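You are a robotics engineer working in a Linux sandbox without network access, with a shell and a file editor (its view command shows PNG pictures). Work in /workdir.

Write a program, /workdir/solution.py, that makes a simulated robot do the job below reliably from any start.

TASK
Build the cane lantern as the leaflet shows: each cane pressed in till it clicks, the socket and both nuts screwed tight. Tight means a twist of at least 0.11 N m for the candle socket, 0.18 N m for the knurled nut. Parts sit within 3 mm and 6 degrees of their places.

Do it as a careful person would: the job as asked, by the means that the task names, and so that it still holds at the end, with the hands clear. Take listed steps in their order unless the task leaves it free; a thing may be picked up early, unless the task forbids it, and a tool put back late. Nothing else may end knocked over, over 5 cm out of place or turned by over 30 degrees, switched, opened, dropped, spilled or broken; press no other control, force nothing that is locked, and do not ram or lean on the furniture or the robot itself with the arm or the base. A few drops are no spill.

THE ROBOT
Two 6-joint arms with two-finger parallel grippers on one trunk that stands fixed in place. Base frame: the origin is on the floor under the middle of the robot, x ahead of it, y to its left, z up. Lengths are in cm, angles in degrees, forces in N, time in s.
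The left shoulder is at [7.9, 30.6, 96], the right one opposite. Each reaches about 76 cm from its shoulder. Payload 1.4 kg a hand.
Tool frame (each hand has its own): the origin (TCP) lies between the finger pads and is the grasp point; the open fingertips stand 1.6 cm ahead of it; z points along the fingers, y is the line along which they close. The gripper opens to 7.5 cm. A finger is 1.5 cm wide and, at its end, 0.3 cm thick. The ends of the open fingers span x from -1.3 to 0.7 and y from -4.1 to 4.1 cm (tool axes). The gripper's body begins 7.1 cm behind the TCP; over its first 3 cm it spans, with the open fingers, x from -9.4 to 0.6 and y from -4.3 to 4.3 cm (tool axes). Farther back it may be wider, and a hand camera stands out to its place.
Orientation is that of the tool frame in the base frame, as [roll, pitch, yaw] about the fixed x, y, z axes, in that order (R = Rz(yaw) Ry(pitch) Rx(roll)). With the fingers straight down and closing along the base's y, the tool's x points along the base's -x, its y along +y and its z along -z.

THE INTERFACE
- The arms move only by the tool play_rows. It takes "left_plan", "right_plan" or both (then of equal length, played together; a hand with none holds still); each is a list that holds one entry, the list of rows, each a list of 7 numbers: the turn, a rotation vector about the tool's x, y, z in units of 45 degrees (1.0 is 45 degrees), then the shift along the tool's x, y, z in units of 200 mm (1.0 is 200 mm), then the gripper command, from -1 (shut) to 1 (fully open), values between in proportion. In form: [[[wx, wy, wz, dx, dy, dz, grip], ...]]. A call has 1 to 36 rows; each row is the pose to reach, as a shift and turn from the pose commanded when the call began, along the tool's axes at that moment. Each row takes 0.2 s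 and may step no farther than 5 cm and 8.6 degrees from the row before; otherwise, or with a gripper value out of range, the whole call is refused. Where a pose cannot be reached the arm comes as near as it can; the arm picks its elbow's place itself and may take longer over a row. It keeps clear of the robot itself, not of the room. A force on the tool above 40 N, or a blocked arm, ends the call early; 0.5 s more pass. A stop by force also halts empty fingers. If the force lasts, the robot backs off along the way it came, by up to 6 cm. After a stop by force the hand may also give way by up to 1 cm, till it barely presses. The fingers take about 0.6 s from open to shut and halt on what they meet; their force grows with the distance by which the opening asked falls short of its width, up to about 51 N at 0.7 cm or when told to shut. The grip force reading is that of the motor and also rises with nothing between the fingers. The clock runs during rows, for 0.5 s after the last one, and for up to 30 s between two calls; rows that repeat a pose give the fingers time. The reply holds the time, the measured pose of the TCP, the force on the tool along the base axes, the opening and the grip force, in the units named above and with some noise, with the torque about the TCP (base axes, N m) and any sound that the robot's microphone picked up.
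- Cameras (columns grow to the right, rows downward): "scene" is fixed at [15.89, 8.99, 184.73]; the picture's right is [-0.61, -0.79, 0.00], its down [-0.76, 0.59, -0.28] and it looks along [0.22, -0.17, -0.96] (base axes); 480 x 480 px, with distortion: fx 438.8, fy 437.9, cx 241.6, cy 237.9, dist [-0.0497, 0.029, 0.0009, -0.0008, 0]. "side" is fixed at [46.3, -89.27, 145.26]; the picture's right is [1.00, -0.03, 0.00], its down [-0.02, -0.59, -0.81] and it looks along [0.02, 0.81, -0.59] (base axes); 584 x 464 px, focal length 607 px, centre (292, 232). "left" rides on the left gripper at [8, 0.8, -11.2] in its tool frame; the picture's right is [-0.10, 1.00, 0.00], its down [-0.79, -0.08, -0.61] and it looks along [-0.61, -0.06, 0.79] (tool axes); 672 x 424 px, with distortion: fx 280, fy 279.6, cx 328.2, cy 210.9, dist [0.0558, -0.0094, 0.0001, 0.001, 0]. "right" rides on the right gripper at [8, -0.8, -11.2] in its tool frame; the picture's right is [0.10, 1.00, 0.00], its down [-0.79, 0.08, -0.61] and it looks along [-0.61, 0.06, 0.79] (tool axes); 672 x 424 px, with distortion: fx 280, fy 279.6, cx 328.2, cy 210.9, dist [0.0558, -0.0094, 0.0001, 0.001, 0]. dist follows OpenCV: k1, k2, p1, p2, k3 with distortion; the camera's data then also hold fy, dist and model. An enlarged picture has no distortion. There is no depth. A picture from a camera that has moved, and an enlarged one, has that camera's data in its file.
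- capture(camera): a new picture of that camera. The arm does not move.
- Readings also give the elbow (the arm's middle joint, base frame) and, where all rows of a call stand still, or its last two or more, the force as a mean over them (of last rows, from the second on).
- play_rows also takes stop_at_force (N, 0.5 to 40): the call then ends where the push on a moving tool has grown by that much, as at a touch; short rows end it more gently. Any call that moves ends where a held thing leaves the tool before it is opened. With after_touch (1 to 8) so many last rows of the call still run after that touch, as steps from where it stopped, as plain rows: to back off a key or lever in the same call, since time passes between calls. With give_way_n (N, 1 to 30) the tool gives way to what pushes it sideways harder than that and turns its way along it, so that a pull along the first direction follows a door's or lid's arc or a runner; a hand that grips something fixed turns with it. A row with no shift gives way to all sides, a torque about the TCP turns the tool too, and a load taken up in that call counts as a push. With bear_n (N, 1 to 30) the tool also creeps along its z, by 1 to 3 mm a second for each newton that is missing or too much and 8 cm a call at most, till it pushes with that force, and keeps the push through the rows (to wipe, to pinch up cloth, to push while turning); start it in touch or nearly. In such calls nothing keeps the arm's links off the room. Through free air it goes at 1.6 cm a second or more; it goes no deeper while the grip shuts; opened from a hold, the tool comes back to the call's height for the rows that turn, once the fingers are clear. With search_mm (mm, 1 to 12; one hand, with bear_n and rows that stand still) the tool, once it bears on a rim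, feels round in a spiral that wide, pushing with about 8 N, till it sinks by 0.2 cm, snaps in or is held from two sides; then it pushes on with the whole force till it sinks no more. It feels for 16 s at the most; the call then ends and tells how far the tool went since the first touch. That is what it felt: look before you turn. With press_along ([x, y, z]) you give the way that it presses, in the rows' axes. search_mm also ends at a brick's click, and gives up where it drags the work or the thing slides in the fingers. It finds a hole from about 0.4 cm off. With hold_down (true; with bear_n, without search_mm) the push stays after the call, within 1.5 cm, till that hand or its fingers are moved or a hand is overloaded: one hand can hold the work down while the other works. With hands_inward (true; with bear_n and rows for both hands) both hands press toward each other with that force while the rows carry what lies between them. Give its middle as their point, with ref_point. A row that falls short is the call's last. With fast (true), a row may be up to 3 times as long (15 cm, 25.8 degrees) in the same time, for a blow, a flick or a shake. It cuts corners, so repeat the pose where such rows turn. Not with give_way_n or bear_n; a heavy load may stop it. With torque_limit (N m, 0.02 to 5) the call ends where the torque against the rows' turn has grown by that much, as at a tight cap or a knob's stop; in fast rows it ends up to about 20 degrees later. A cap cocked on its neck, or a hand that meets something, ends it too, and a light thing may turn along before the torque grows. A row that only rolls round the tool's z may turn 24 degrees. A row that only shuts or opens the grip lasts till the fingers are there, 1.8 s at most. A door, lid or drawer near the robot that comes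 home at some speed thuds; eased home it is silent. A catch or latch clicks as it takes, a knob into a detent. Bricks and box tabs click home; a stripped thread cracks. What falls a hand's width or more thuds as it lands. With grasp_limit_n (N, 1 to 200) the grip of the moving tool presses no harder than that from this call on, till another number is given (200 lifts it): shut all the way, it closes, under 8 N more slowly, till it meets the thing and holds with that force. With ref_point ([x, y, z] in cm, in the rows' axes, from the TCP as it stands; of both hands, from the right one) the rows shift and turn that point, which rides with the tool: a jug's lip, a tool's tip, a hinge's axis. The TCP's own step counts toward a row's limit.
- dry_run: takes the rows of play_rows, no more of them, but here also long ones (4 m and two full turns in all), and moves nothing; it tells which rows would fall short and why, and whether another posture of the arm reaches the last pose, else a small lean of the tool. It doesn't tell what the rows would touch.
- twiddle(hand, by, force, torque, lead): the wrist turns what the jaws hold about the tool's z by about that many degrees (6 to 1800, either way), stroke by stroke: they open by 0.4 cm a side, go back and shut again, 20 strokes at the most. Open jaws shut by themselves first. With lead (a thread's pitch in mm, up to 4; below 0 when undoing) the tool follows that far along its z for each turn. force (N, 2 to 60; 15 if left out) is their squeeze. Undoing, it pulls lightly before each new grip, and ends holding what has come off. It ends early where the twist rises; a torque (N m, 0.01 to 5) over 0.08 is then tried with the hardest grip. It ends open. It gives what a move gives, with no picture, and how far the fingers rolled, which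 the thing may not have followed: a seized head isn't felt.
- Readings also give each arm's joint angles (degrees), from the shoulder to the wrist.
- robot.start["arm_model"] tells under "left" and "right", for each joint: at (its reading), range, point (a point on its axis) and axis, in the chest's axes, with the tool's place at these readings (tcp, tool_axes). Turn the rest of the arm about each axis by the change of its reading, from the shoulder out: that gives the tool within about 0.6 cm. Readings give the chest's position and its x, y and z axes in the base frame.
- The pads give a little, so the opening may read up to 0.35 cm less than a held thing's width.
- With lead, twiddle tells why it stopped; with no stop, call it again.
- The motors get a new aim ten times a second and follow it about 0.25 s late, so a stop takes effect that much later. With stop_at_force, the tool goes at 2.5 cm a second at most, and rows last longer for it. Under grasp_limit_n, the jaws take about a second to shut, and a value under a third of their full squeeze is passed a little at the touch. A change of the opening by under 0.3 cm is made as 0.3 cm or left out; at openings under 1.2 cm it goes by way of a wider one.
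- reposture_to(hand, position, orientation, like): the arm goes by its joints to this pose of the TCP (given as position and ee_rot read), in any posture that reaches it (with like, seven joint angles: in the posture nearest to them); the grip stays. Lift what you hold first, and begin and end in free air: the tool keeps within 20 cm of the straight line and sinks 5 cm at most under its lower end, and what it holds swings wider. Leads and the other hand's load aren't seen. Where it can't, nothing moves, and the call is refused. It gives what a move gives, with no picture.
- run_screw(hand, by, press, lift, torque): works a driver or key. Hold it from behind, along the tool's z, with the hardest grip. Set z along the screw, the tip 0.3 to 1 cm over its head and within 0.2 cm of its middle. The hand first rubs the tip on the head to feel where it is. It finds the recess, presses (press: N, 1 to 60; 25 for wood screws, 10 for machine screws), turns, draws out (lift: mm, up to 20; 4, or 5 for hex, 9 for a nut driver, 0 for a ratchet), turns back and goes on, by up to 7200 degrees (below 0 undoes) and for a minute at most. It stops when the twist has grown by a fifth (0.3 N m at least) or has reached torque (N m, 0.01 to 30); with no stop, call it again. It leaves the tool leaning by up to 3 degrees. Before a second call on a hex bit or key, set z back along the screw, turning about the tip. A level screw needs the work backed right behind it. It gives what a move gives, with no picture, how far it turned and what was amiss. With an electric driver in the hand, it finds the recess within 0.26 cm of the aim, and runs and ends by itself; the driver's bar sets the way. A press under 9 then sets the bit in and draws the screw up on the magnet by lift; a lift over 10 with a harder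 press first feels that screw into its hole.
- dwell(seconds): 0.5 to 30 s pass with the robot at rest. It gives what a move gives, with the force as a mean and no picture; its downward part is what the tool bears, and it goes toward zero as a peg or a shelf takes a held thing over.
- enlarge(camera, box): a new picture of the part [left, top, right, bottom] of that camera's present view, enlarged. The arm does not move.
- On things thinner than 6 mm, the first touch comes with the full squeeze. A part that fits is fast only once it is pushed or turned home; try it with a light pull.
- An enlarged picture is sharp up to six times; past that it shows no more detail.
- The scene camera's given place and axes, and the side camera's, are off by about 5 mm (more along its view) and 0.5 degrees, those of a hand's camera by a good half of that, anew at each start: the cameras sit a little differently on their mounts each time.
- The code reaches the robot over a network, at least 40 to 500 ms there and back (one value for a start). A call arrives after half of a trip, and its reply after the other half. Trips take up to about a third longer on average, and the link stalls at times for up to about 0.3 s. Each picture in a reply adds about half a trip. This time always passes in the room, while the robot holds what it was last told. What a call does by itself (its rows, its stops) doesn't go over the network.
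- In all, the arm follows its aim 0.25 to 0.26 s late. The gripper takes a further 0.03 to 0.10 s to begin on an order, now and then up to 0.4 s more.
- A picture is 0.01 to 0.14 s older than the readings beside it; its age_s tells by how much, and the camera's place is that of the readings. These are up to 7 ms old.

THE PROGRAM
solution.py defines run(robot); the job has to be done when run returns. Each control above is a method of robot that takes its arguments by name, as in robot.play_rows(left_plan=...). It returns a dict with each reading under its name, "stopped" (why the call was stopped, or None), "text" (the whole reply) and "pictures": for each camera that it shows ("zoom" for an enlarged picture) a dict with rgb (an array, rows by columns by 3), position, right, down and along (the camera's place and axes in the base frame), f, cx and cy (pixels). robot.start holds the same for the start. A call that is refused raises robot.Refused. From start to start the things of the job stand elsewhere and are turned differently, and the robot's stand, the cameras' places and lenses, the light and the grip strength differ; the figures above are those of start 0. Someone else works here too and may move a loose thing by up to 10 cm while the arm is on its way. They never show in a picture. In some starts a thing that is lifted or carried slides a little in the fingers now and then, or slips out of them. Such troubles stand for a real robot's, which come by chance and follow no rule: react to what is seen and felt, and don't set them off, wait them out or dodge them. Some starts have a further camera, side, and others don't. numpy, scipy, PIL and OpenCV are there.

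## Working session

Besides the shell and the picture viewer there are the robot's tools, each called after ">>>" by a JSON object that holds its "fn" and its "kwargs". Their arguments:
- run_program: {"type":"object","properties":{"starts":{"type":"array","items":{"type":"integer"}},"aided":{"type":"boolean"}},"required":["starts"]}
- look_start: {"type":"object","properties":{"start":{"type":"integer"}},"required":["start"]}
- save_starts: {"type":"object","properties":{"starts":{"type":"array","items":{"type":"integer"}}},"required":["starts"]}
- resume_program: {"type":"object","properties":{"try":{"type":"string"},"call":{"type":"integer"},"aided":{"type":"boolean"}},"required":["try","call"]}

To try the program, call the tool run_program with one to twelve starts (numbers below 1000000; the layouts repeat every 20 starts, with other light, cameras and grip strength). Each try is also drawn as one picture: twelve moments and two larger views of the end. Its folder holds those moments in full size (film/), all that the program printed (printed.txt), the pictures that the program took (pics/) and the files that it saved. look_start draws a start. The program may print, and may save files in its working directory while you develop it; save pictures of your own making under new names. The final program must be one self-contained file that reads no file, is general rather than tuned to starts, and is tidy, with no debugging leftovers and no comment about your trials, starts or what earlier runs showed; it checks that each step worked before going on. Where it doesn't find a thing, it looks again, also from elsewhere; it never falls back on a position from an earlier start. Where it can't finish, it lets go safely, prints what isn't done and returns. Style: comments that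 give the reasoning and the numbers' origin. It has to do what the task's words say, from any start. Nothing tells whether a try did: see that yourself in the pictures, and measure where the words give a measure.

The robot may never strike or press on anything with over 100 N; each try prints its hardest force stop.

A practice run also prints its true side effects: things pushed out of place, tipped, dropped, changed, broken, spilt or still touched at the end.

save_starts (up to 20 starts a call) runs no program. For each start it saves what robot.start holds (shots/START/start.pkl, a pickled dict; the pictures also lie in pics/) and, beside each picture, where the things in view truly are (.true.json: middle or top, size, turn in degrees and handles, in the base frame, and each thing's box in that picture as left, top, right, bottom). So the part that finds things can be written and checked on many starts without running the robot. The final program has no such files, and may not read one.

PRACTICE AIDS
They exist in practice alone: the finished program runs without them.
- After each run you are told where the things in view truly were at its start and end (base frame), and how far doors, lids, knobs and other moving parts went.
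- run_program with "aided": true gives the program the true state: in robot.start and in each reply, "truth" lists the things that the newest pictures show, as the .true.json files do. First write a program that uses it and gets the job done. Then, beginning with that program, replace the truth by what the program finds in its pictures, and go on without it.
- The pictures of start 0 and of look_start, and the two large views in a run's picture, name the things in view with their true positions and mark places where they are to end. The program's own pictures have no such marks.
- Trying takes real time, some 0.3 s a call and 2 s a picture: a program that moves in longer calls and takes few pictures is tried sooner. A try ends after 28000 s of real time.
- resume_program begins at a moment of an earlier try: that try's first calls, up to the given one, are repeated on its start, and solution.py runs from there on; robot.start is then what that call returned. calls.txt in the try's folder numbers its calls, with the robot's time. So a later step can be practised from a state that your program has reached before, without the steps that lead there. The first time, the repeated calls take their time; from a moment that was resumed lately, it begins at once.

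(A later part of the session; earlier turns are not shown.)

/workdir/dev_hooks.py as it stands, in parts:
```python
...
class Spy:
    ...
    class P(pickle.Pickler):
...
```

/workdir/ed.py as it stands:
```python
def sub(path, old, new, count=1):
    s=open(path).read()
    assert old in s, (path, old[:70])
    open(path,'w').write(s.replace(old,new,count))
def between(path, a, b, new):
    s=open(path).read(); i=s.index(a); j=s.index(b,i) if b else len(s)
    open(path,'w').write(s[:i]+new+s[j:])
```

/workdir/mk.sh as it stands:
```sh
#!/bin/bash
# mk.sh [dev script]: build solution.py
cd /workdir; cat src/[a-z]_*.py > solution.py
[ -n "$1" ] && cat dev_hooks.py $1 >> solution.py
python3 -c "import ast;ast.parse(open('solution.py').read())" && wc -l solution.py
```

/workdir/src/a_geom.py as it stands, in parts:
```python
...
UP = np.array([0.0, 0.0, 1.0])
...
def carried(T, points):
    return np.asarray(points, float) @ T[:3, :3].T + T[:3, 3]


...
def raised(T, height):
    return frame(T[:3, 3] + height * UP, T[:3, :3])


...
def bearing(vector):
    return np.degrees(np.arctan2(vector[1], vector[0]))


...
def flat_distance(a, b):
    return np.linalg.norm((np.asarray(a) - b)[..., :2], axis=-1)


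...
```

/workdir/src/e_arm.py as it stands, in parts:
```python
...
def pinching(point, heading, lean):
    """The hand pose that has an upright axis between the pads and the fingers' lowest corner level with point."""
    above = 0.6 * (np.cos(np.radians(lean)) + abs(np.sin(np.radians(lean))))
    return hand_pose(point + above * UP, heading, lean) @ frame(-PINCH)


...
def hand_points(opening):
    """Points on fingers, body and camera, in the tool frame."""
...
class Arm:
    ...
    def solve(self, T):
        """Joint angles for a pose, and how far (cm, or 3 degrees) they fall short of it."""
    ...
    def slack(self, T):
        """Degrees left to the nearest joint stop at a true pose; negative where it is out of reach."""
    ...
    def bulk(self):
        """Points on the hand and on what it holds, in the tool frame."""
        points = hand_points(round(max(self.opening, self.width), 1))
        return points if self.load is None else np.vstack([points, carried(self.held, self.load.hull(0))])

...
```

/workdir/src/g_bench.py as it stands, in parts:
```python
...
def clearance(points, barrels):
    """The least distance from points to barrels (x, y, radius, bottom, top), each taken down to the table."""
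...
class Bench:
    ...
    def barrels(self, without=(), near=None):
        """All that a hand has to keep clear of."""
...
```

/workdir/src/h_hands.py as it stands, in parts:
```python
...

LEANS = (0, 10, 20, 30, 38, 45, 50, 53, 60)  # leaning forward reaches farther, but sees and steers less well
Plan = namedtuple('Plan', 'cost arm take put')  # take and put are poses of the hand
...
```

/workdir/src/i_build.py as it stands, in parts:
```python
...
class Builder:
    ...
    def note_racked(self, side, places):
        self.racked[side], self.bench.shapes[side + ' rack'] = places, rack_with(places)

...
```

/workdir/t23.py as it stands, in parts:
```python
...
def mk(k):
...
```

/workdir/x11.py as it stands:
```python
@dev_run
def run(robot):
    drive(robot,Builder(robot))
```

View /workdir/shots/16/pics/000_scene.png

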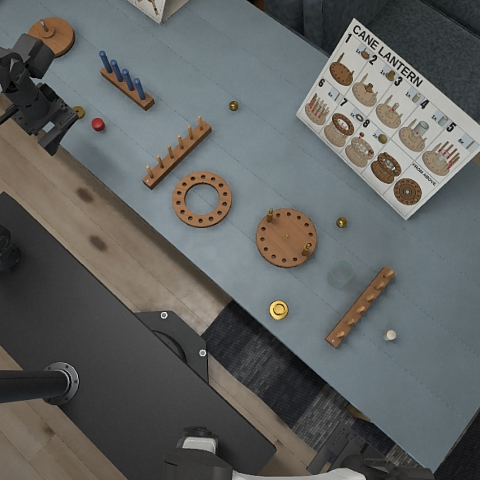

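```bash
cd /workdir && cat > t30.py <<'E'
import sys
sys.argv=sys.argv[:1]
exec(open('t23.py').read())
B,out=mk(16);b=B.bench
for s in B.racked: B.note_racked(s,[])
arm=B.arms[1];P=b.poses['nut 2'];print(P[:3,3],flat_distance(P[:3,3],arm.shoulder))
sw=bearing(P[:3,3]-arm.shoulder)
for lean in (45,50,53,56,60,65,70,75):
  for roll in (0,15):
    h=pinching(P[:3,3]+.45*UP,sw+roll,lean);pts=hand_points(4.0);bulk=carried(h,pts)
    print(lean,roll,'slack %.1f %.1f'%(arm.slack(h),arm.slack(raised(h,3.2))),arm.solve(h)[0],'body z %.2f'%(bulk[pts[:,2]<-5,2].min()-74),'low %.2f'%(bulk[:,2].min()-74),'room %.2f'%clearance(bulk,b.barrels(['nut 2'])))
print(arm.limits)
E
python3 t30.py; cat shots/16/pics/000_scene.true.json | python3 -c "
import json,sys
d=json.load(sys.stdin)
for t in (d if isinstance(d,list) else d.get('things',d)):
  if 'cane' not in t['name'] : print({k:v for k,v in t.items() if k!='box'})"
```

```text
[75.7  21.72 74.  ] 70.1666520555054
45 0 slack -1.8 -1.9 [ 6.75 79.18 36.42 18.03 90.   -0.  ] body z 3.14 low 0.45 room 0.39
45 15 slack -2.3 -2.4 [  9.    79.65  35.    20.59 102.    12.22] body z 3.14 low 0.45 room 0.79
50 0 slack -0.2 -0.2 [ 6.75 89.73 17.29 22.79 90.   -0.  ] body z 1.78 low 0.45 room -0.97
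50 15 slack -0.7 -0.8 [  9.38 100.72  -5.26  35.23 103.32  11.43] body z 1.78 low 0.45 room 0.26
53 0 slack 9.4 9.8 [ 6.75 82.84 33.37 10.8  90.   -0.  ] body z 0.97 low 0.45 room -1.47
53 15 slack -0.4 0.3 [  9.62  87.43  23.6   17.34 104.18  10.98] body z 0.97 low 0.45 room -0.51
56 0 slack 18.8 19.7 [ 6.75 79.34 42.83  1.83 90.   -0.  ] body z 0.15 low 0.15 room -1.50
56 15 slack 13.1 14.0 [  9.84  81.95  37.07   6.34 104.91  10.35] body z 0.15 low 0.15 room -0.61
60 0 slack 27.2 28.5 [ 6.75 76.89 51.22 -8.12 90.   -0.  ] body z -0.94 low -0.94 room -1.54
60 15 slack 22.7 24.0 [ 10.12  78.86  46.71  -4.26 105.83   9.42] body z -0.94 low -0.94 room -0.60
65 0 slack 34.5 36.3 [  6.75  75.64  58.47 -19.11  90.    -0.  ] body z -2.30 low -2.30 room -1.33
65 15 slack 30.6 32.4 [ 10.45  77.28  54.56 -15.62 106.89   8.14] body z -2.30 low -2.30 room -0.53
70 0 slack 39.4 41.7 [  6.75  75.73  63.41 -29.14  90.    -0.  ] body z -3.63 low -3.63 room -1.29
70 15 slack 35.8 38.2 [ 10.76  77.21  59.77 -25.92 107.82   6.72] body z -3.63 low -3.63 room -0.70
75 0 slack 41.1 45.4 [  6.75  76.86  66.56 -38.42  90.    -0.  ] body z -4.93 low -4.93 room -1.55
75 15 slack 39.0 42.0 [ 11.04  78.26  63.03 -35.44 108.6    5.18] body z -4.93 low -4.93 room -0.90
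[[-148.  173.]
 [ -88.  118.]
 [   2.  175.]
 [ -88.   88.]
 [   2.  178.]
 [-118.  118.]]
{'name': 'lantern foot', 'centre': [55.5, -14.1, 79.0], 'size': [15.6, 15.6, 10.0], 'yaw': -94.0, 'tilt': 0, 'foot_top_z': [74.0, 84.0]}
{'name': 'short candle', 'centre': [52.8, -48.5, 75.9], 'size': [2.2, 2.2, 3.9], 'yaw': -66.0, 'tilt': 0, 'foot_top_z': [74.0, 77.9]}
{'name': 'lantern glass', 'centre': [56.2, -30.2, 77.8], 'size': [5.6, 5.6, 7.6], 'yaw': -46.0, 'tilt': 0, 'foot_top_z': [74.0, 81.6]}
{'name': 'lantern ring', 'centre': [49.0, 9.4, 74.7], 'size': [15.6, 15.6, 1.4], 'yaw': -63.0, 'tilt': 0, 'foot_top_z': [74.0, 75.4]}
{'name': 'candle socket', 'centre': [40.2, -24.5, 75.5], 'size': [4.8, 4.8, 3.0], 'yaw': -158.0, 'tilt': 0, 'foot_top_z': [74.0, 77.0]}
```

```bash
cd /workdir && sed -i 's/^LEANS = (0, 10, 20, 30, 38, 45, 50, 53, 60)/LEANS = (0, 10, 20, 30, 38, 45, 50, 53, 55, 60)/' src/h_hands.py && python3 t23.py 16 && ./mk.sh x11.py && df -h /workdir | tail -1 && du -sh runs && ls runs | tail -3
```

```text
16 ft:r10/0.9 ->(44,-9,45) | st:r20/3.7 ce:r10/0.2 gs:r10/0.2 | 0/2 0/2 0/2 20/2 20/2 30/4 20/3 20/3 10/2 20/2 20/3 30/3 | rg:r0/2.6 n1:r38/3.0 ->(50,-24,0) n1:r10/2.3 n2:l55/10.5 ->(50,33,0) n2:l30/4.8 27s
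1902 solution.py
/dev/vda        252G  2.8G   79G   4% /
1.1G	runs
028_start0
029_start0
030_start0
```

>>> {"fn": "run_program", "kwargs": {"starts": [21,22,23,24,25,26,27,28,29,34,36,38], "aided": true}}

```text
start 21: the program ran to its end; ended at 732 s after 414 calls; force stops 0; side effects: lantern glass is still touched; picture: runs/031_start21/film.png
truly, at the start (base frame, cm): lantern foot middle [51.3, -3.6, 79.0], turned -24.0 degrees; short candle middle [57.0, -22.1, 75.9], turned 54.0 degrees; lantern glass middle [67.4, -5.3, 77.8], turned 1.0 degrees; lantern ring middle [45.5, 20.4, 74.7], turned -178.0 degrees; candle socket middle [34.7, -16.7, 75.5], turned -163.0 degrees; lantern cane middle [39.5, 33.0, 78.7], turned -90.0 degrees; lantern cane middle [43.3, 33.0, 78.7], turned -90.0 degrees; lantern cane middle [47.1, 33.0, 78.7], turned -90.0 degrees; lantern cane middle [50.9, 33.0, 78.7], turned -90.0 degrees; lantern cane middle [54.7, 33.0, 78.7], turned -90.0 degrees; lantern cane middle [58.5, 33.0, 78.7], turned -90.0 degrees; lantern cane middle [39.5, -29.0, 78.7], turned -90.0 degrees; lantern cane middle [43.3, -29.0, 78.7], turned -90.0 degrees; lantern cane middle [47.1, -29.0, 78.7], turned -90.0 degrees; lantern cane middle [50.9, -29.0, 78.7], turned -90.0 degrees; lantern cane middle [54.7, -29.0, 78.7], turned -90.0 degrees
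truly, at the end (base frame, cm): lantern foot middle [38.6, 0.8, 79.0], turned 28.0 degrees; short candle middle [38.6, 0.7, 79.2], turned 89.0 degrees; lantern glass middle [38.5, 0.5, 86.5], turned 22.0 degrees; lantern ring middle [45.5, 20.4, 74.7], turned -178.0 degrees; candle socket middle [38.6, 0.8, 77.3], turned -74.0 degrees; lantern cane middle [39.5, 33.0, 78.7], turned -90.0 degrees; lantern cane middle [43.3, 33.0, 78.7], turned -90.0 degrees; lantern cane middle [47.1, 33.0, 78.7], turned -90.0 degrees; lantern cane middle [50.9, 33.0, 78.7], turned -90.0 degrees; lantern cane middle [54.7, 33.0, 78.7], turned -90.0 degrees; lantern cane middle [58.5, 33.0, 78.7], turned -90.0 degrees; lantern cane middle [39.5, -29.0, 78.7], turned -90.0 degrees; lantern cane middle [43.3, -29.0, 78.7], turned -90.0 degrees; lantern cane middle [47.1, -29.0, 78.7], turned -90.0 degrees; lantern cane middle [50.9, -29.0, 78.7], turned -90.0 degrees; lantern cane middle [54.7, -29.0, 78.7], turned -90.0 degrees

start 22: the program ran to its end; ended at 854 s after 524 calls; force stops 0; side effects: none; picture: runs/031_start22/film.png
truly, at the start (base frame, cm): lantern foot middle [53.2, 1.5, 79.0], turned 5.0 degrees; short candle middle [47.2, -39.2, 75.9], turned -145.0 degrees; lantern glass middle [77.6, -25.2, 77.8], turned 21.0 degrees; lantern ring middle [38.2, 21.6, 74.7], turned -14.0 degrees; candle socket middle [50.3, -12.6, 75.5], turned -38.0 degrees; lantern cane middle [39.5, 33.0, 78.7], turned -90.0 degrees; lantern cane middle [43.3, 33.0, 78.7], turned -90.0 degrees; lantern cane middle [47.1, 33.0, 78.7], turned -90.0 degrees; lantern cane middle [50.9, 33.0, 78.7], turned -90.0 degrees; lantern cane middle [54.7, 33.0, 78.7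], turned -90.0 degrees; lantern cane middle [58.5, 33.0, 78.7], turned -90.0 degrees; lantern cane middle [39.5, -29.0, 78.7], turned -90.0 degrees; lantern cane middle [43.3, -29.0, 78.7], turned -90.0 degrees; lantern cane middle [47.1, -29.0, 78.7], turned -90.0 degrees; lantern cane middle [50.9, -29.0, 78.7], turned -90.0 degrees; lantern cane middle [54.7, -29.0, 78.7], turned -90.0 degrees
truly, at the end (base frame, cm): lantern foot middle [39.1, -5.4, 79.0], turned -107.0 degrees; short candle middle [39.1, -5.4, 79.2], turned -122.0 degrees; lantern glass middle [77.6, -25.2, 77.8], turned 21.0 degrees; lantern ring middle [38.2, 21.6, 74.7], turned -14.0 degrees; candle socket middle [39.1, -5.4, 77.3], turned 41.0 degrees; lantern cane middle [39.5, 33.0, 78.7], turned -90.0 degrees; lantern cane middle [43.3, 33.0, 78.7], turned -90.0 degrees; lantern cane middle [47.1, 33.0, 78.7], turned -90.0 degrees; lantern cane middle [50.9, 33.0, 78.7], turned -90.0 degrees; lantern cane middle [54.7, 33.0, 78.7], turned -90.0 degrees; lantern cane middle [58.5, 33.0, 78.7], turned -90.0 degrees; lantern cane middle [39.5, -29.0, 78.7], turned -90.0 degrees; lantern cane middle [43.3, -29.0, 78.7], turned -90.0 degrees; lantern cane middle [47.1, -29.0, 78.7], turned -90.0 degrees; lantern cane middle [50.9, -29.0, 78.7], turned -90.0 degrees; lantern cane middle [54.7, -29.0, 78.7], turned -90.0 degrees
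GAVE UP 5 the glass the glass is not where it was

start 23: the program ran to its end; ended at 670 s after 373 calls; force stops 0; side effects: lantern glass is still touched; picture: runs/031_start23/film.png
truly, at the start (base frame, cm): lantern foot middle [50.3, -11.6, 79.0], turned -107.0 degrees; short candle middle [28.7, -7.9, 75.9], turned 103.0 degrees; lantern glass middle [48.3, -30.0, 77.8], turned 99.0 degrees; lantern ring middle [44.7, 10.2, 74.7], turned -81.0 degrees; candle socket middle [30.9, -22.6, 75.5], turned -147.0 degrees; lantern cane middle [34.5, 23.0, 78.7], turned -90.0 degrees; lantern cane middle [38.3, 23.0, 78.7], turned -90.0 degrees; lantern cane middle [42.1, 23.0, 78.7], turned -90.0 degrees; lantern cane middle [45.9, 23.0, 78.7], turned -90.0 degrees; lantern cane middle [49.7, 23.0, 78.7], turned -90.0 degrees; lantern cane middle [53.5, 23.0, 78.7], turned -90.0 degrees; lantern cane middle [34.5, -39.0, 78.7], turned -90.0 degrees; lantern cane middle [38.3, -39.0, 78.7], turned -90.0 degrees; lantern cane middle [42.1, -39.0, 78.7], turned -90.0 degrees; lantern cane middle [45.9, -39.0, 78.7], turned -90.0 degrees; lantern cane middle [49.7, -39.0, 78.7], turned -90.0 degrees
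truly, at the end (base frame, cm): lantern foot middle [36.6, 5.3, 79.0], turned 0.0 degrees; short candle middle [36.6, 5.2, 79.2], turned 118.0 degrees; lantern glass middle [35.9, 4.4, 88.6], turned 138.0 degrees; lantern ring middle [55.9, 9.2, 74.7], turned -81.0 degrees; candle socket middle [36.6, 5.3, 77.3], turned -82.0 degrees; lantern cane middle [34.5, 23.0, 78.7], turned -90.0 degrees; lantern cane middle [38.3, 23.0, 78.7], turned -90.0 degrees; lantern cane middle [42.1, 23.0, 78.7], turned -90.0 degrees; lantern cane middle [45.9, 23.0, 78.7], turned -90.0 degrees; lantern cane middle [49.7, 23.0, 78.7], turned -90.0 degrees; lantern cane middle [53.5, 23.0, 78.7], turned -90.0 degrees; lantern cane middle [34.5, -39.0, 78.7], turned -90.0 degrees; lantern cane middle [38.3, -39.0, 78.7], turned -90.0 degrees; lantern cane middle [42.1, -39.0, 78.7], turned -90.0 degrees; lantern cane middle [45.9, -39.0, 78.7], turned -90.0 degrees; lantern cane middle [49.7, -39.0, 78.7], turned -90.0 degrees
GAVE UP 5 the glass a move was cut short

start 24: the program ran to its end; ended at 659 s after 380 calls; force stops 0; side effects: lantern glass is still touched; picture: runs/031_start24/film.png
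truly, at the start (base frame, cm): lantern foot middle [50.5, 5.4, 79.0], turned 34.0 degrees; short candle middle [34.5, 9.2, 75.9], turned 40.0 degrees; lantern glass middle [60.1, -29.7, 77.8], turned -117.0 degrees; lantern ring middle [38.1, 28.1, 74.7], turned -70.0 degrees; candle socket middle [36.6, -29.2, 75.5], turned -47.0 degrees; lantern cane middle [34.5, 43.0, 78.7], turned -90.0 degrees; lantern cane middle [38.3, 43.0, 78.7], turned -90.0 degrees; lantern cane middle [42.1, 43.0, 78.7], turned -90.0 degrees; lantern cane middle [45.9, 43.0, 78.7], turned -90.0 degrees; lantern cane middle [49.7, 43.0, 78.7], turned -90.0 degrees; lantern cane middle [53.5, 43.0, 78.7], turned -90.0 degrees; lantern cane middle [34.5, -19.0, 78.7], turned -90.0 degrees; lantern cane middle [38.3, -19.0, 78.7], turned -90.0 degrees; lantern cane middle [42.1, -19.0, 78.7], turned -90.0 degrees; lantern cane middle [45.9, -19.0, 78.7], turned -90.0 degrees; lantern cane middle [49.7, -19.0, 78.7], turned -90.0 degrees
truly, at the end (base frame, cm): lantern foot middle [37.6, -4.6, 79.0], turned -1.0 degrees; short candle middle [37.7, -4.6, 79.2], turned 16.0 degrees; lantern glass middle [37.6, -4.6, 86.3], turned -78.0 degrees; lantern ring middle [38.1, 28.1, 74.7], turned -70.0 degrees; candle socket middle [37.6, -4.6, 77.3], turned 66.0 degrees; lantern cane middle [34.5, 43.0, 78.7], turned -90.0 degrees; lantern cane middle [38.3, 43.0, 78.7], turned -90.0 degrees; lantern cane middle [42.1, 43.0, 78.7], turned -90.0 degrees; lantern cane middle [45.9, 43.0, 78.7], turned -90.0 degrees; lantern cane middle [49.7, 43.0, 78.7], turned -90.0 degrees; lantern cane middle [53.5, 43.0, 78.7], turned -90.0 degrees; lantern cane middle [34.5, -19.0, 78.7], turned -90.0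 degrees; lantern cane middle [38.3, -19.0, 78.7], turned -90.0 degrees; lantern cane middle [42.1, -19.0, 78.7], turned -90.0 degrees; lantern cane middle [45.9, -19.0, 78.7], turned -90.0 degrees; lantern cane middle [49.7, -19.0, 78.7], turned -90.0 degrees

start 25: the program ran to its end; ended at 625 s after 316 calls; force stops 0; side effects: lantern glass is still touched; picture: runs/031_start25/film.png
truly, at the start (base frame, cm): lantern foot middle [52.9, 0.9, 79.0], turned -93.0 degrees; short candle middle [58.4, -22.6, 75.9], turned 48.0 degrees; lantern glass middle [48.3, -12.7, 77.8], turned -12.0 degrees; lantern ring middle [42.7, 20.9, 74.7], turned -84.0 degrees; candle socket middle [37.7, 5.9, 75.5], turned -76.0 degrees; lantern cane middle [39.5, 33.0, 78.7], turned -90.0 degrees; lantern cane middle [43.3, 33.0, 78.7], turned -90.0 degrees; lantern cane middle [47.1, 33.0, 78.7], turned -90.0 degrees; lantern cane middle [50.9, 33.0, 78.7], turned -90.0 degrees; lantern cane middle [54.7, 33.0, 78.7], turned -90.0 degrees; lantern cane middle [58.5, 33.0, 78.7], turned -90.0 degrees; lantern cane middle [39.5, -29.0, 78.7], turned -90.0 degrees; lantern cane middle [43.3, -29.0, 78.7], turned -90.0 degrees; lantern cane middle [47.1, -29.0, 78.7], turned -90.0 degrees; lantern cane middle [50.9, -29.0, 78.7], turned -90.0 degrees; lantern cane middle [54.7, -29.0, 78.7], turned -90.0 degrees
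truly, at the end (base frame, cm): lantern foot middle [40.2, -8.0, 79.0], turned -174.0 degrees; short candle middle [40.2, -8.0, 79.2], turned 77.0 degrees; lantern glass middle [40.2, -7.9, 86.3], turned 2.0 degrees; lantern ring middle [42.7, 20.9, 74.7], turned -84.0 degrees; candle socket middle [40.2, -8.0, 77.3], turned -63.0 degrees; lantern cane middle [39.5, 33.0, 78.7], turned -90.0 degrees; lantern cane middle [43.3, 33.0, 78.7], turned -90.0 degrees; lantern cane middle [47.1, 33.0, 78.7], turned -90.0 degrees; lantern cane middle [50.9, 33.0, 78.7], turned -90.0 degrees; lantern cane middle [54.7, 33.0, 78.7], turned -90.0 degrees; lantern cane middle [58.5, 33.0, 78.7], turned -90.0 degrees; lantern cane middle [39.5, -29.0, 78.7], turned -90.0 degrees; lantern cane middle [43.3, -29.0, 78.7], turned -90.0 degrees; lantern cane middle [47.1, -29.0, 78.7], turned -90.0 degrees; lantern cane middle [50.9, -29.0, 78.7], turned -90.0 degrees; lantern cane middle [54.7, -29.0, 78.7], turned -90.0 degrees

start 26: the program ran to its end; ended at 707 s after 330 calls; force stops 0; side effects: lantern glass is still touched; picture: runs/031_start26/film.png
truly, at the start (base frame, cm): lantern foot middle [60.4, -16.3, 79.0], turned -175.0 degrees; short candle middle [46.0, -14.2, 75.9], turned -165.0 degrees; lantern glass middle [39.0, -43.7, 77.8], turned -145.0 degrees; lantern ring middle [56.9, 12.3, 74.7], turned 50.0 degrees; candle socket middle [39.0, -3.7, 75.5], turned -86.0 degrees; lantern cane middle [39.5, 28.0, 78.7], turned -90.0 degrees; lantern cane middle [43.3, 28.0, 78.7], turned -90.0 degrees; lantern cane middle [47.1, 28.0, 78.7], turned -90.0 degrees; lantern cane middle [50.9, 28.0, 78.7], turned -90.0 degrees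; lantern cane middle [54.7, 28.0, 78.7], turned -90.0 degrees; lantern cane middle [58.5, 28.0, 78.7], turned -90.0 degrees; lantern cane middle [39.5, -34.0, 78.7], turned -90.0 degrees; lantern cane middle [43.3, -34.0, 78.7], turned -90.0 degrees; lantern cane middle [47.1, -34.0, 78.7], turned -90.0 degrees; lantern cane middle [50.9, -34.0, 78.7], turned -90.0 degrees; lantern cane middle [54.7, -34.0, 78.7], turned -90.0 degrees
truly, at the end (base frame, cm): lantern foot middle [38.6, 9.0, 79.0], turned 135.0 degrees; short candle middle [38.6, 9.0, 79.2], turned -136.0 degrees; lantern glass middle [38.3, 9.0, 86.3], turned -77.0 degrees; lantern ring middle [56.9, 12.3, 74.7], turned 50.0 degrees; candle socket middle [38.6, 9.0, 77.3], turned -26.0 degrees; lantern cane middle [39.5, 28.0, 78.7], turned -90.0 degrees; lantern cane middle [43.3, 28.0, 78.7], turned -90.0 degrees; lantern cane middle [47.1, 28.0, 78.7], turned -90.0 degrees; lantern cane middle [50.9, 28.0, 78.7], turned -90.0 degrees; lantern cane middle [54.7, 28.0, 78.7], turned -90.0 degrees; lantern cane middle [58.5, 28.0, 78.7], turned -90.0 degrees; lantern cane middle [39.5, -34.0, 78.7], turned -90.0 degrees; lantern cane middle [43.3, -34.0, 78.7], turned -90.0 degrees; lantern cane middle [47.1, -34.0, 78.7], turned -90.0 degrees; lantern cane middle [50.9, -34.0, 78.7], turned -90.0 degrees; lantern cane middle [54.7, -34.0, 78.7], turned -90.0 degrees

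start 27: the program ran to its end; ended at 592 s after 318 calls; force stops 0; side effects: lantern glass is still touched; picture: runs/031_start27/film.png
truly, at the start (base frame, cm): lantern foot middle [63.1, -4.2, 79.0], turned -84.0 degrees; short candle middle [41.3, -10.5, 75.9], turned 122.0 degrees; lantern glass middle [41.7, -28.8, 77.8], turned -131.0 degrees; lantern ring middle [47.8, 28.5, 74.7], turned -60.0 degrees; candle socket middle [39.7, 2.5, 75.5], turned -81.0 degrees; lantern cane middle [39.5, 43.0, 78.7], turned -90.0 degrees; lantern cane middle [43.3, 43.0, 78.7], turned -90.0 degrees; lantern cane middle [47.1, 43.0, 78.7], turned -90.0 degrees; lantern cane middle [50.9, 43.0, 78.7], turned -90.0 degrees; lantern cane middle [54.7, 43.0, 78.7], turned -90.0 degrees; lantern cane middle [58.5, 43.0, 78.7], turned -90.0 degrees; lantern cane middle [39.5, -19.0, 78.7], turned -90.0 degrees; lantern cane middle [43.3, -19.0, 78.7], turned -90.0 degrees; lantern cane middle [47.1, -19.0, 78.7], turned -90.0 degrees; lantern cane middle [50.9, -19.0, 78.7], turned -90.0 degrees; lantern cane middle [54.7, -19.0, 78.7], turned -90.0 degrees
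truly, at the end (base frame, cm): lantern foot middle [39.9, 2.8, 79.0], turned -90.0 degrees; short candle middle [39.9, 2.8, 79.2], turned 130.0 degrees; lantern glass middle [39.7, 2.7, 85.6], turned -86.0 degrees; lantern ring middle [47.8, 28.5, 74.7], turned -60.0 degrees; candle socket middle [39.9, 2.8, 77.3], turned -22.0 degrees; lantern cane middle [39.5, 43.0, 78.7], turned -90.0 degrees; lantern cane middle [43.3, 43.0, 78.7], turned -90.0 degrees; lantern cane middle [47.1, 43.0, 78.7], turned -90.0 degrees; lantern cane middle [50.9, 43.0, 78.7], turned -90.0 degrees; lantern cane middle [54.7, 43.0, 78.7], turned -90.0 degrees; lantern cane middle [58.5, 43.0, 78.7], turned -90.0 degrees; lantern cane middle [39.5, -19.0, 78.7], turned -90.0 degrees; lantern cane middle [43.3, -19.0, 78.7], turned -90.0 degrees; lantern cane middle [47.1, -19.0, 78.7], turned -90.0 degrees; lantern cane middle [50.9, -19.0, 78.7], turned -90.0 degrees; lantern cane middle [54.7, -19.0, 78.7], turned -90.0 degrees

start 28: the program ran to its end; ended at 596 s after 282 calls; force stops 0; side effects: lantern glass is still touched; picture: runs/031_start28/film.png
truly, at the start (base frame, cm): lantern foot middle [47.6, -6.7, 79.0], turned 90.0 degrees; short candle middle [44.2, -23.9, 75.9], turned 68.0 degrees; lantern glass middle [62.5, -21.3, 77.8], turned 66.0 degrees; lantern ring middle [41.6, 14.9, 74.7], turned -77.0 degrees; candle socket middle [36.9, -23.8, 75.5], turned 134.0 degrees; lantern cane middle [39.5, 28.0, 78.7], turned -90.0 degrees; lantern cane middle [43.3, 28.0, 78.7], turned -90.0 degrees; lantern cane middle [47.1, 28.0, 78.7], turned -90.0 degrees; lantern cane middle [50.9, 28.0, 78.7], turned -90.0 degrees; lantern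 cane middle [54.7, 28.0, 78.7], turned -90.0 degrees; lantern cane middle [58.5, 28.0, 78.7], turned -90.0 degrees; lantern cane middle [39.5, -34.0, 78.7], turned -90.0 degrees; lantern cane middle [43.3, -34.0, 78.7], turned -90.0 degrees; lantern cane middle [47.1, -34.0, 78.7], turned -90.0 degrees; lantern cane middle [50.9, -34.0, 78.7], turned -90.0 degrees; lantern cane middle [54.7, -34.0, 78.7], turned -90.0 degrees
truly, at the end (base frame, cm): lantern foot middle [39.9, -8.1, 79.0], turned 46.0 degrees; short candle middle [39.9, -8.1, 79.2], turned 104.0 degrees; lantern glass middle [40.1, -8.2, 86.3], turned 87.0 degrees; lantern ring middle [41.6, 14.9, 74.7], turned -77.0 degrees; candle socket middle [39.9, -8.1, 77.3], turned 148.0 degrees; lantern cane middle [39.5, 28.0, 78.7], turned -90.0 degrees; lantern cane middle [43.3, 28.0, 78.7], turned -90.0 degrees; lantern cane middle [47.1, 28.0, 78.7], turned -90.0 degrees; lantern cane middle [50.9, 28.0, 78.7], turned -90.0 degrees; lantern cane middle [54.7, 28.0, 78.7], turned -90.0 degrees; lantern cane middle [58.5, 28.0, 78.7], turned -90.0 degrees; lantern cane middle [39.5, -34.0, 78.7], turned -90.0 degrees; lantern cane middle [43.3, -34.0, 78.7], turned -90.0 degrees; lantern cane middle [47.1, -34.0, 78.7], turned -90.0 degrees; lantern cane middle [50.9, -34.0, 78.7], turned -90.0 degrees; lantern cane middle [54.7, -34.0, 78.7], turned -90.0 degrees

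start 29: the program ran to its end; ended at 671 s after 324 calls; force stops 0; side effects: lantern glass is still touched; picture: runs/031_start29/film.png
truly, at the start (base frame, cm): lantern foot middle [49.0, -5.1, 79.0], turned -78.0 degrees; short candle middle [41.1, -25.1, 75.9], turned -176.0 degrees; lantern glass middle [64.1, 2.7, 77.8], turned -30.0 degrees; lantern ring middle [43.0, 15.0, 74.7], turned -90.0 degrees; candle socket middle [54.3, -20.6, 75.5], turned -34.0 degrees; lantern cane middle [39.5, 28.0, 78.7], turned -90.0 degrees; lantern cane middle [43.3, 28.0, 78.7], turned -90.0 degrees; lantern cane middle [47.1, 28.0, 78.7], turned -90.0 degrees; lantern cane middle [50.9, 28.0, 78.7], turned -90.0 degrees; lantern cane middle [54.7, 28.0, 78.7], turned -90.0 degrees; lantern cane middle [58.5, 28.0, 78.7], turned -90.0 degrees; lantern cane middle [39.5, -34.0, 78.7], turned -90.0 degrees; lantern cane middle [43.3, -34.0, 78.7], turned -90.0 degrees; lantern cane middle [47.1, -34.0, 78.7], turned -90.0 degrees; lantern cane middle [50.9, -34.0, 78.7], turned -90.0 degrees; lantern cane middle [54.7, -34.0, 78.7], turned -90.0 degrees
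truly, at the end (base frame, cm): lantern foot middle [39.7, -8.5, 79.0], turned -134.0 degrees; short candle middle [39.7, -8.5, 79.2], turned -139.0 degrees; lantern glass middle [39.3, -8.4, 85.7], turned -67.0 degrees; lantern ring middle [43.0, 15.0, 74.7], turned -90.0 degrees; candle socket middle [39.7, -8.5, 77.3], turned -12.0 degrees; lantern cane middle [39.5, 28.0, 78.7], turned -90.0 degrees; lantern cane middle [43.3, 28.0, 78.7], turned -90.0 degrees; lantern cane middle [47.1, 28.0, 78.7], turned -90.0 degrees; lantern cane middle [50.9, 28.0, 78.7], turned -90.0 degrees; lantern cane middle [54.7, 28.0, 78.7], turned -90.0 degrees; lantern cane middle [58.5, 28.0, 78.7], turned -90.0 degrees; lantern cane middle [39.5, -34.0, 78.7], turned -90.0 degrees; lantern cane middle [43.3, -34.0, 78.7], turned -90.0 degrees; lantern cane middle [47.1, -34.0, 78.7], turned -90.0 degrees; lantern cane middle [50.9, -34.0, 78.7], turned -90.0 degrees; lantern cane middle [54.7, -34.0, 78.7], turned -90.0 degrees

start 34: the program ran to its end; ended at 779 s after 344 calls; force stops 0; side effects: none; picture: runs/031_start34/film.png
truly, at the start (base frame, cm): lantern foot middle [53.4, -9.3, 79.0], turned 103.0 degrees; short candle middle [48.6, -26.8, 75.9], turned -82.0 degrees; lantern glass middle [73.1, -5.5, 77.8], turned -49.0 degrees; lantern ring middle [50.5, 10.2, 74.7], turned -85.0 degrees; candle socket middle [45.8, -49.7, 75.5], turned 99.0 degrees; lantern cane middle [44.5, 23.0, 78.7], turned -90.0 degrees; lantern cane middle [48.3, 23.0, 78.7], turned -90.0 degrees; lantern cane middle [52.1, 23.0, 78.7], turned -90.0 degrees; lantern cane middle [55.9, 23.0, 78.7], turned -90.0 degrees; lantern cane middle [59.7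, 23.0, 78.7], turned -90.0 degrees; lantern cane middle [63.5, 23.0, 78.7], turned -90.0 degrees; lantern cane middle [44.5, -39.0, 78.7], turned -90.0 degrees; lantern cane middle [48.3, -39.0, 78.7], turned -90.0 degrees; lantern cane middle [52.1, -39.0, 78.7], turned -90.0 degrees; lantern cane middle [55.9, -39.0, 78.7], turned -90.0 degrees; lantern cane middle [59.7, -39.0, 78.7], turned -90.0 degrees
truly, at the end (base frame, cm): lantern foot middle [43.8, -10.0, 79.0], turned 42.0 degrees; short candle middle [43.8, -10.0, 79.2], turned -46.0 degrees; lantern glass middle [73.1, -5.5, 77.8], turned -49.0 degrees; lantern ring middle [50.5, 10.2, 74.7], turned -85.0 degrees; candle socket middle [43.8, -10.0, 77.3], turned 153.0 degrees; lantern cane middle [44.5, 23.0, 78.7], turned -90.0 degrees; lantern cane middle [48.3, 23.0, 78.7], turned -90.0 degrees; lantern cane middle [52.1, 23.0, 78.7], turned -90.0 degrees; lantern cane middle [55.9, 23.0, 78.7], turned -90.0 degrees; lantern cane middle [59.7, 23.0, 78.7], turned -90.0 degrees; lantern cane middle [63.5, 23.0, 78.7], turned -90.0 degrees; lantern cane middle [44.5, -39.0, 78.7], turned -90.0 degrees; lantern cane middle [48.3, -39.0, 78.7], turned -90.0 degrees; lantern cane middle [52.1, -39.0, 78.7], turned -90.0 degrees; lantern cane middle [55.9, -39.0, 78.7], turned -90.0 degrees; lantern cane middle [59.7, -39.0, 78.7], turned -90.0 degrees
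GAVE UP 5 the glass the glass cannot be got at

start 36: the program ran to its end; ended at 426 s after 223 calls; force stops 0; side effects: none; picture: runs/031_start36/film.png
truly, at the start (base frame, cm): lantern foot middle [55.5, -14.1, 79.0], turned -94.0 degrees; short candle middle [52.8, -48.5, 75.9], turned -66.0 degrees; lantern glass middle [56.2, -30.2, 77.8], turned -46.0 degrees; lantern ring middle [49.0, 9.4, 74.7], turned -63.0 degrees; candle socket middle [40.2, -24.5, 75.5], turned -158.0 degrees; lantern cane middle [44.5, 23.0, 78.7], turned -90.0 degrees; lantern cane middle [48.3, 23.0, 78.7], turned -90.0 degrees; lantern cane middle [52.1, 23.0, 78.7], turned -90.0 degrees; lantern cane middle [55.9, 23.0, 78.7], turned -90.0 degrees; lantern cane middle [59.7, 23.0, 78.7], turned -90.0 degrees; lantern cane middle [63.5, 23.0, 78.7], turned -90.0 degrees; lantern cane middle [44.5, -39.0, 78.7], turned -90.0 degrees; lantern cane middle [48.3, -39.0, 78.7], turned -90.0 degrees; lantern cane middle [52.1, -39.0, 78.7], turned -90.0 degrees; lantern cane middle [55.9, -39.0, 78.7], turned -90.0 degrees; lantern cane middle [59.7, -39.0, 78.7], turned -90.0 degrees
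truly, at the end (base frame, cm): lantern foot middle [44.8, -9.9, 79.0], turned -135.0 degrees; short candle middle [52.8, -48.5, 75.9], turned -66.0 degrees; lantern glass middle [56.2, -30.2, 77.8], turned -46.0 degrees; lantern ring middle [49.0, 9.4, 74.7], turned -63.0 degrees; candle socket middle [40.4, -9.8, 77.3], turned 67.0 degrees; lantern cane middle [44.5, 23.0, 78.7], turned -90.0 degrees; lantern cane middle [48.3, 23.0, 78.7], turned -90.0 degrees; lantern cane middle [52.1, 23.0, 78.7], turned -90.0 degrees; lantern cane middle [55.9, 23.0, 78.7], turned -90.0 degrees; lantern cane middle [59.7, 23.0, 78.7], turned -90.0 degrees; lantern cane middle [63.5, 23.0, 78.7], turned -90.0 degrees; lantern cane middle [44.5, -39.0, 78.7], turned -90.0 degrees; lantern cane middle [48.3, -39.0, 78.7], turned -90.0 degrees; lantern cane middle [52.1, -39.0, 78.7], turned -90.0 degrees; lantern cane middle [55.9, -39.0, 78.7], turned -90.0 degrees; lantern cane middle [59.7, -39.0, 78.7], turned -90.0 degrees
GAVE UP 3 tightening the socket the fingers missed the socket

start 38: the program ran to its end; ended at 639 s after 336 calls; force stops 0; side effects: lantern glass is still touched; picture: runs/031_start38/film.png
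truly, at the start (base frame, cm): lantern foot middle [48.0, 4.0, 79.0], turned -83.0 degrees; short candle middle [58.9, -33.6, 75.9], turned 89.0 degrees; lantern glass middle [68.3, 1.9, 77.8], turned 155.0 degrees; lantern ring middle [47.0, 23.7, 74.7], turned -96.0 degrees; candle socket middle [51.3, -14.7, 75.5], turned -141.0 degrees; lantern cane middle [44.5, 38.0, 78.7], turned -90.0 degrees; lantern cane middle [48.3, 38.0, 78.7], turned -90.0 degrees; lantern cane middle [52.1, 38.0, 78.7], turned -90.0 degrees; lantern cane middle [55.9, 38.0, 78.7], turned -90.0 degrees; lantern cane middle [59.7, 38.0, 78.7], turned -90.0 degrees; lantern cane middle [63.5, 38.0, 78.7], turned -90.0 degrees; lantern cane middle [44.5, -24.0, 78.7], turned -90.0 degrees; lantern cane middle [48.3, -24.0, 78.7], turned -90.0 degrees; lantern cane middle [52.1, -24.0, 78.7], turned -90.0 degrees; lantern cane middle [55.9, -24.0, 78.7], turned -90.0 degrees; lantern cane middle [59.7, -24.0, 78.7], turned -90.0 degrees
truly, at the end (base frame, cm): lantern foot middle [44.5, -3.5, 79.0], turned -92.0 degrees; short candle middle [44.5, -3.5, 79.2], turned 138.0 degrees; lantern glass middle [43.5, -2.5, 88.0], turned 99.0 degrees; lantern ring middle [47.0, 23.7, 74.7], turned -96.0 degrees; candle socket middle [44.5, -3.5, 77.3], turned -52.0 degrees; lantern cane middle [44.5, 38.0, 78.7], turned -90.0 degrees; lantern cane middle [48.3, 38.0, 78.7], turned -90.0 degrees; lantern cane middle [52.1, 38.0, 78.7], turned -90.0 degrees; lantern cane middle [55.9, 38.0, 78.7], turned -90.0 degrees; lantern cane middle [59.7, 38.0, 78.7], turned -90.0 degrees; lantern cane middle [63.5, 38.0, 78.7], turned -90.0 degrees; lantern cane middle [44.5, -24.0, 78.7], turned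 -90.0 degrees; lantern cane middle [48.3, -24.0, 78.7], turned -90.0 degrees; lantern cane middle [52.1, -24.0, 78.7], turned -90.0 degrees; lantern cane middle [55.9, -24.0, 78.7], turned -90.0 degrees; lantern cane middle [59.7, -24.0, 78.7], turned -90.0 degrees
GAVE UP 5 the glass a move was cut short
```

```bash
cd /workdir; for s in 21 22 23 24 25 26 27 28 29 34 36 38; do echo "== $s"; grep -E "SETBACK|GAVE|DONE|discord|Error" runs/031_start$s/log.txt | cut -c1-190 | head -8; done; tail -25 runs/031_start25/log.txt | cut -c1-200
```

```text
== 21
[68 133s]   discord 3.2 28
TypeError: can't multiply sequence by non-int of type 'numpy.bool'
== 22
[68 129s]   discord 1.9 28
[275 449s] recover> SETBACK Setback('the socket would not go in') [('right', 'socket', 2.83, None), ('left', None, 3.23, None)] attempt><lambda>>fit>lower_into>
[472 798s] recover> SETBACK Lost('the glass is not where it was') [('right', None, 3.76, None), ('left', None, 4.26, None)] attempt><lambda>>fit>fetch>shift>look_out>
[485 812s] recover> SETBACK Lost('the glass is not where it was') [('right', None, 3.76, None), ('left', None, 4.26, None)] attempt><lambda>>fit>fetch>shift>look_out>
[498 826s] recover> SETBACK Lost('the glass is not where it was') [('right', None, 3.76, None), ('left', None, 4.26, None)] attempt><lambda>>fit>fetch>shift>look_out>
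[511 840s] recover> SETBACK Lost('the glass is not where it was') [('right', None, 3.76, None), ('left', None, 4.26, None)] attempt><lambda>>fit>fetch>shift>look_out>
[524 854s] GAVE UP 5 the glass the glass is not where it was
== 23
[68 131s]   discord 2.4 28
[365 661s] recover> SETBACK Setback('a move was cut short') [('right', 'glass', 5.48, None), ('left', None, 4.62, None)] attempt><lambda>>fit>lower_into>line_up>travel>move>run_rows>
[367 664s] recover> SETBACK Setback('a move was cut short') [('right', 'glass', 5.48, None), ('left', None, 4.62, None)] attempt>recover>move>run_rows>
[369 666s] recover> SETBACK Setback('a move was cut short') [('right', 'glass', 5.48, None), ('left', None, 4.62, None)] attempt>recover>move>run_rows>
[371 668s] recover> SETBACK Setback('a move was cut short') [('right', 'glass', 5.48, None), ('left', None, 4.62, None)] attempt>recover>move>run_rows>
[373 670s] GAVE UP 5 the glass a move was cut short
== 24
[64 122s]   discord 3.8 26
TypeError: can't multiply sequence by non-int of type 'numpy.bool'
== 25
[68 137s]   discord 3.8 28
TypeError: can't multiply sequence by non-int of type 'numpy.bool'
== 26
[56 120s]   discord 1.8 22
TypeError: can't multiply sequence by non-int of type 'numpy.bool'
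== 27
[54 104s]   discord 3.0 21
TypeError: can't multiply sequence by non-int of type 'numpy.bool'
== 28
[68 149s]   discord 3.1 28
TypeError: can't multiply sequence by non-int of type 'numpy.bool'
== 29
[68 144s]   discord 2.8 28
TypeError: can't multiply sequence by non-int of type 'numpy.bool'
== 34
[68 150s]   discord 3.0 28
[321 650s] recover> SETBACK Setback('the glass cannot be got at') [('right', None, 3.78, None), ('left', None, 7.49, None)] attempt><lambda>>fit>fetch>shift>
[321 650s] recover> SETBACK Lost('the glass is not where it was') [('right', None, 3.78, None), ('left', None, 7.49, None)] attempt><lambda>>fit>fetch>look_out>
[336 703s] recover> SETBACK Setback('the glass cannot be got at') [('right', None, 3.78, None), ('left', None, 7.49, None)] attempt><lambda>>fit>fetch>shift>
[340 741s] recover> SETBACK Setback('the glass cannot be got at') [('right', None, 3.78, None), ('left', None, 7.49, None)] attempt><lambda>>fit>fetch>shift>
[344 778s] GAVE UP 5 the glass the glass cannot be got at
== 36
[66 137s]   discord 2.1 27
[96 202s] recover> SETBACK Lost('the socket is not where it was') [('right', None, 4.23, None), ('left', None, 7.5, None)] attempt><lambda>>fit>fetch>take>approach>spot>best_fit>
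[179 346s] recover> SETBACK Setback('the fingers missed the socket') [('right', 'socket', 0.0, None), ('left', None, 7.5, None)] attempt><lambda>>tighten>
[190 366s] recover> SETBACK Setback('the fingers missed the socket') [('right', 'socket', 0.0, None), ('left', None, 7.5, None)] attempt><lambda>>tighten>
[201 386s] recover> SETBACK Setback('the fingers missed the socket') [('right', 'socket', 0.0, None), ('left', None, 7.5, None)] attempt><lambda>>tighten>
[212 406s] recover> SETBACK Setback('the fingers missed the socket') [('right', 'socket', 0.0, None), ('left', None, 7.5, None)] attempt><lambda>>tighten>
[223 426s] GAVE UP 3 tightening the socket the fingers missed the socket
== 38
[60 117s]   discord 2.2 24
[328 631s] recover> SETBACK Setback('a move was cut short') [('right', None, 3.78, None), ('left', 'glass', 5.46, None)] attempt><lambda>>fit>lower_into>line_up>travel>move>run_rows>
[330 633s] recover> SETBACK Setback('a move was cut short') [('right', None, 3.78, None), ('left', 'glass', 5.46, None)] attempt>recover>move>run_rows>
[332 635s] recover> SETBACK Setback('a move was cut short') [('right', None, 3.78, None), ('left', 'glass', 5.46, None)] attempt>recover>move>run_rows>
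[334 637s] recover> SETBACK Setback('a move was cut short') [('right', None, 3.78, None), ('left', 'glass', 5.46, None)] attempt>recover>move>run_rows>
[336 639s] GAVE UP 5 the glass a move was cut short
    try: body(spy)
         ~~~~^^^^^
  File "solution.py", line 1902, in run
    drive(robot,Builder(robot))
    ~~~~~^^^^^^^^^^^^^^^^^^^^^^
  File "solution.py", line 1865, in drive
    log('=== STEP',i,what);D.save=i>0;r=B.attempt(step)
                                        ~~~~~~~~~^^^^^^
  File "solution.py", line 1741, in attempt
    step()
    ~~~~^^
  File "solution.py", line 1755, in <lambda>
    ('the candle', lambda: self.fit('candle')), ('the glass', lambda: self.fit('glass')),
                                                                      ~~~~~~~~^^^^^^^^^
  File "solution.py", line 1627, in fit
    goal = hands.lower_into(arm, 'foot', plan.put, seat, fitting, self.hover_over(name, seat))
  File "solution.py", line 1844, in g
    r=f(*a,**k)
  File "solution.py", line 1421, in lower_into
    goal = self.line_up(arm, marker, hand, seat, fitting.mouth, hover)
  File "solution.py", line 1383, in line_up
    for height in [hover - 0.4] + [mouth + 1.3] * (hover > mouth + 2) + [mouth + 0.8]:
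                                  ~~~~~~~~~~~~~~^~~~~~~~~~~~~~~~~~~~~
TypeError: can't multiply sequence by non-int of type 'numpy.bool'
```

```bash
cd /workdir && python3 - <<'E'
from ed import *
sub('src/h_hands.py',"[mouth + 1.3] * (hover > mouth + 2)","([mouth + 1.3] if hover > mouth + 2 else [])")
E
grep -n "STEP" runs/031_start36/log.txt; awk '/STEP 2/,/STEP 3/' runs/031_start36/log.txt | grep -v "steer" | cut -c1-220 | head -70
```

```text
1:[0 0s] === STEP 0 finding the parts
62:[66 137s] === STEP 1 the foot
86:[91 189s] === STEP 2 the socket
151:[162 307s] === STEP 3 tightening the socket
[91 189s] === STEP 2 the socket
[93 193s]    fit f0093_62.jpg r2.4 sup 1.00 n 73 step [ 0.51 -0.56 -0.12  0.03  0.02  0.  ]
[93 193s]   spot socket [ 41.36 -24.61  73.76] yaw 0.0 tilt 0.0 TRUE [40.2, -24.5] z[74.0, 77.0] yaw -158.0 tilt 0
[93 193s] approach> right socket [ 41.02 -24.65  76.89] heading 8 lean 20
[96 202s]    fit f0096_63.jpg r2.4 sup 0.00 n 83 step [-0.15  0.22 -0.01 -0.    0.    0.  ]
[96 202s] recover> SETBACK Lost('the socket is not where it was') [('right', None, 4.23, None), ('left', None, 7.5, None)] attempt><lambda>>fit>fetch>take>approach>spot>best_fit>
[106 207s]   scene_views
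[107 207s]   TRUTH foot [44.8, -9.9] z74.0 y-134.0 t0; candle [52.8, -48.5] z74.0 y-66.0 t0; glass [56.2, -30.2] z74.0 y-46.0 t0; ring [49.0, 9.4] z74.0 y-63.0 t0; socket [40.3, -32.3] z74.0 y-150.0 t0
[107 207s]   found {'ring': (np.float64(50.2), np.float64(9.5), 0), 'socket': (np.float64(41.1), np.float64(-31.8), 0), 'nut 1': (np.float64(76.7), np.float64(22.0), 0), 'nut 2': (np.float64(69.2), np.float64(-22.1), 0),
[109 216s]    fit f0109_64.jpg r2.4 sup 1.00 n 73 step [ 0.37 -0.49 -0.09  0.02  0.02  0.  ]
[109 216s]   spot socket [ 41.46 -32.3   73.8 ] yaw 0.0 tilt 0.0 TRUE [40.3, -32.3] z[74.0, 77.0] yaw -150.0 tilt 0
[109 216s] approach> right socket [ 41.12 -32.3   76.89] heading 0 lean 20
[112 224s]    fit f0112_65.jpg r2.4 sup 1.00 n 84 step [ 0.16  0.16 -0.12 -0.11  0.    0.  ]
[112 224s]   spot socket [ 41.62 -32.14  73.77] yaw 0.0 tilt 0.1 TRUE [40.3, -32.3] z[74.0, 77.0] yaw -150.0 tilt 0
[118 234s]   grip (0, 30) width 2.86
[119 236s] lower_into> right socket [ 45.82 -10.13  78.69] heading 68 lean 20
[121 241s]    fit f0121_66.jpg r7.8 sup 0.99 n 382 step [-0.03  0.07 -0.04  0.04  0.1   0.23]
[121 241s]   spot foot [45.88 -9.79 73.84] yaw 45.5 tilt 0.1 TRUE [44.8, -9.9] z[74.0, 84.0] yaw -134.0 tilt 0
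[124 246s]    fit f0124_67.jpg r2.4 sup 0.98 n 58 step [-0.04  0.03  0.01  0.05  0.41 -0.04]
[124 246s]    fit f0124_68.jpg r2.4 sup 0.98 n 58 step [-0.04  0.03  0.01  0.05  0.6  -0.04]
[124 246s]   look_in_hand socket sup 0.98 [54.86 -9.87 80.84] yaw 67.7 tilt 0.6 pinch [0.19 0.03 1.68] mid 0.01 TRUE [53.8, -10.2] z[81.1, 84.1] yaw -82.0 tilt 0
[127 252s]    fit f0127_69.jpg r7.8 sup 0.96 n 338 step [-0.01 -0.01 -0.05  0.04  0.11  0.13]
[127 252s]   spot foot [45.87 -9.8  73.83] yaw 45.7 tilt 0.1 TRUE [44.8, -9.9] z[74.0, 84.0] yaw -134.0 tilt 0
[130 255s]    fit f0130_70.jpg r7.8 sup 0.95 n 344 step [ 0.    0.05 -0.09  0.02  0.15 -0.02]
[130 255s]   spot foot [45.84 -9.76 73.79] yaw 45.6 tilt 0.2 TRUE [44.8, -9.9] z[74.0, 84.0] yaw -134.0 tilt 0
[137 265s]   press 3 z 76.36 miss [-0.07 -0.1   0.1  -0.15 -0.13 -0.01] F [0.4, 0.1, 3.3]
[138 266s]   press 5 z 76.36 miss [-0.08 -0.1   0.08 -0.15 -0.13 -0.01] F [0.2, -0.2, 5.2]
[138 266s]   sink socket 0.84
[143 276s]    fit f0143_71.jpg r2.4 sup 0.98 n 57 step [-0.01  0.02  0.01  0.26  0.02 -0.2 ]
[143 276s]    fit f0143_72.jpg r2.4 sup 0.98 n 57 step [-0.01  0.02  0.01  0.26  0.02 -0.2 ]
[143 276s]   look_in_hand socket sup 0.98 [54.78 -9.64 80.84] yaw 67.8 tilt 0.4 pinch [0.18 0.04 1.69] mid 0.03 TRUE [53.7, -9.8] z[81.1, 84.1] yaw -82.0 tilt 0
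[146 282s]    fit f0146_73.jpg r7.8 sup 0.96 n 337 step [-0.02 -0.01 -0.06  0.01  0.1  -0.  ]
[146 282s]   spot foot [45.83 -9.78 73.82] yaw 45.6 tilt 0.1 TRUE [44.8, -9.9] z[74.0, 84.0] yaw -134.0 tilt 0
[149 285s]    fit f0149_74.jpg r7.8 sup 0.96 n 348 step [ 0.15 -0.02  0.06 -0.03  0.05 -0.05]
[149 285s]   spot foot [45.95 -9.68 73.94] yaw 45.6 tilt 0.1 TRUE [44.8, -9.9] z[74.0, 84.0] yaw -134.0 tilt 0
[156 294s]   press 3 z 76.37 miss [ 0.14  0.11  0.08  0.11 -0.31  0.07] F [-0.3, -0.4, 2.6]
[157 296s]   press 5 z 76.35 miss [ 0.11  0.12  0.08  0.02 -0.26  0.06] F [-0.8, -1.0, 4.3]
[157 296s]   sink socket 0.69
[157 296s]   lower_into height 0.69
[158 299s]   turn z 78.43 0-68 7 lag 0.0 off [ 0.12 -0.38 -0.01] M 0.01
[159 301s]   turn z 78.42 68-82 7 lag 0.3 off [ 0.02 -0.44 -0.01] M 0.06
[161 305s]   grip (4.2,) width 4.17
[162 307s] CHECKPOINT 02 call 162
[162 307s] === STEP 3 tightening the socket
```

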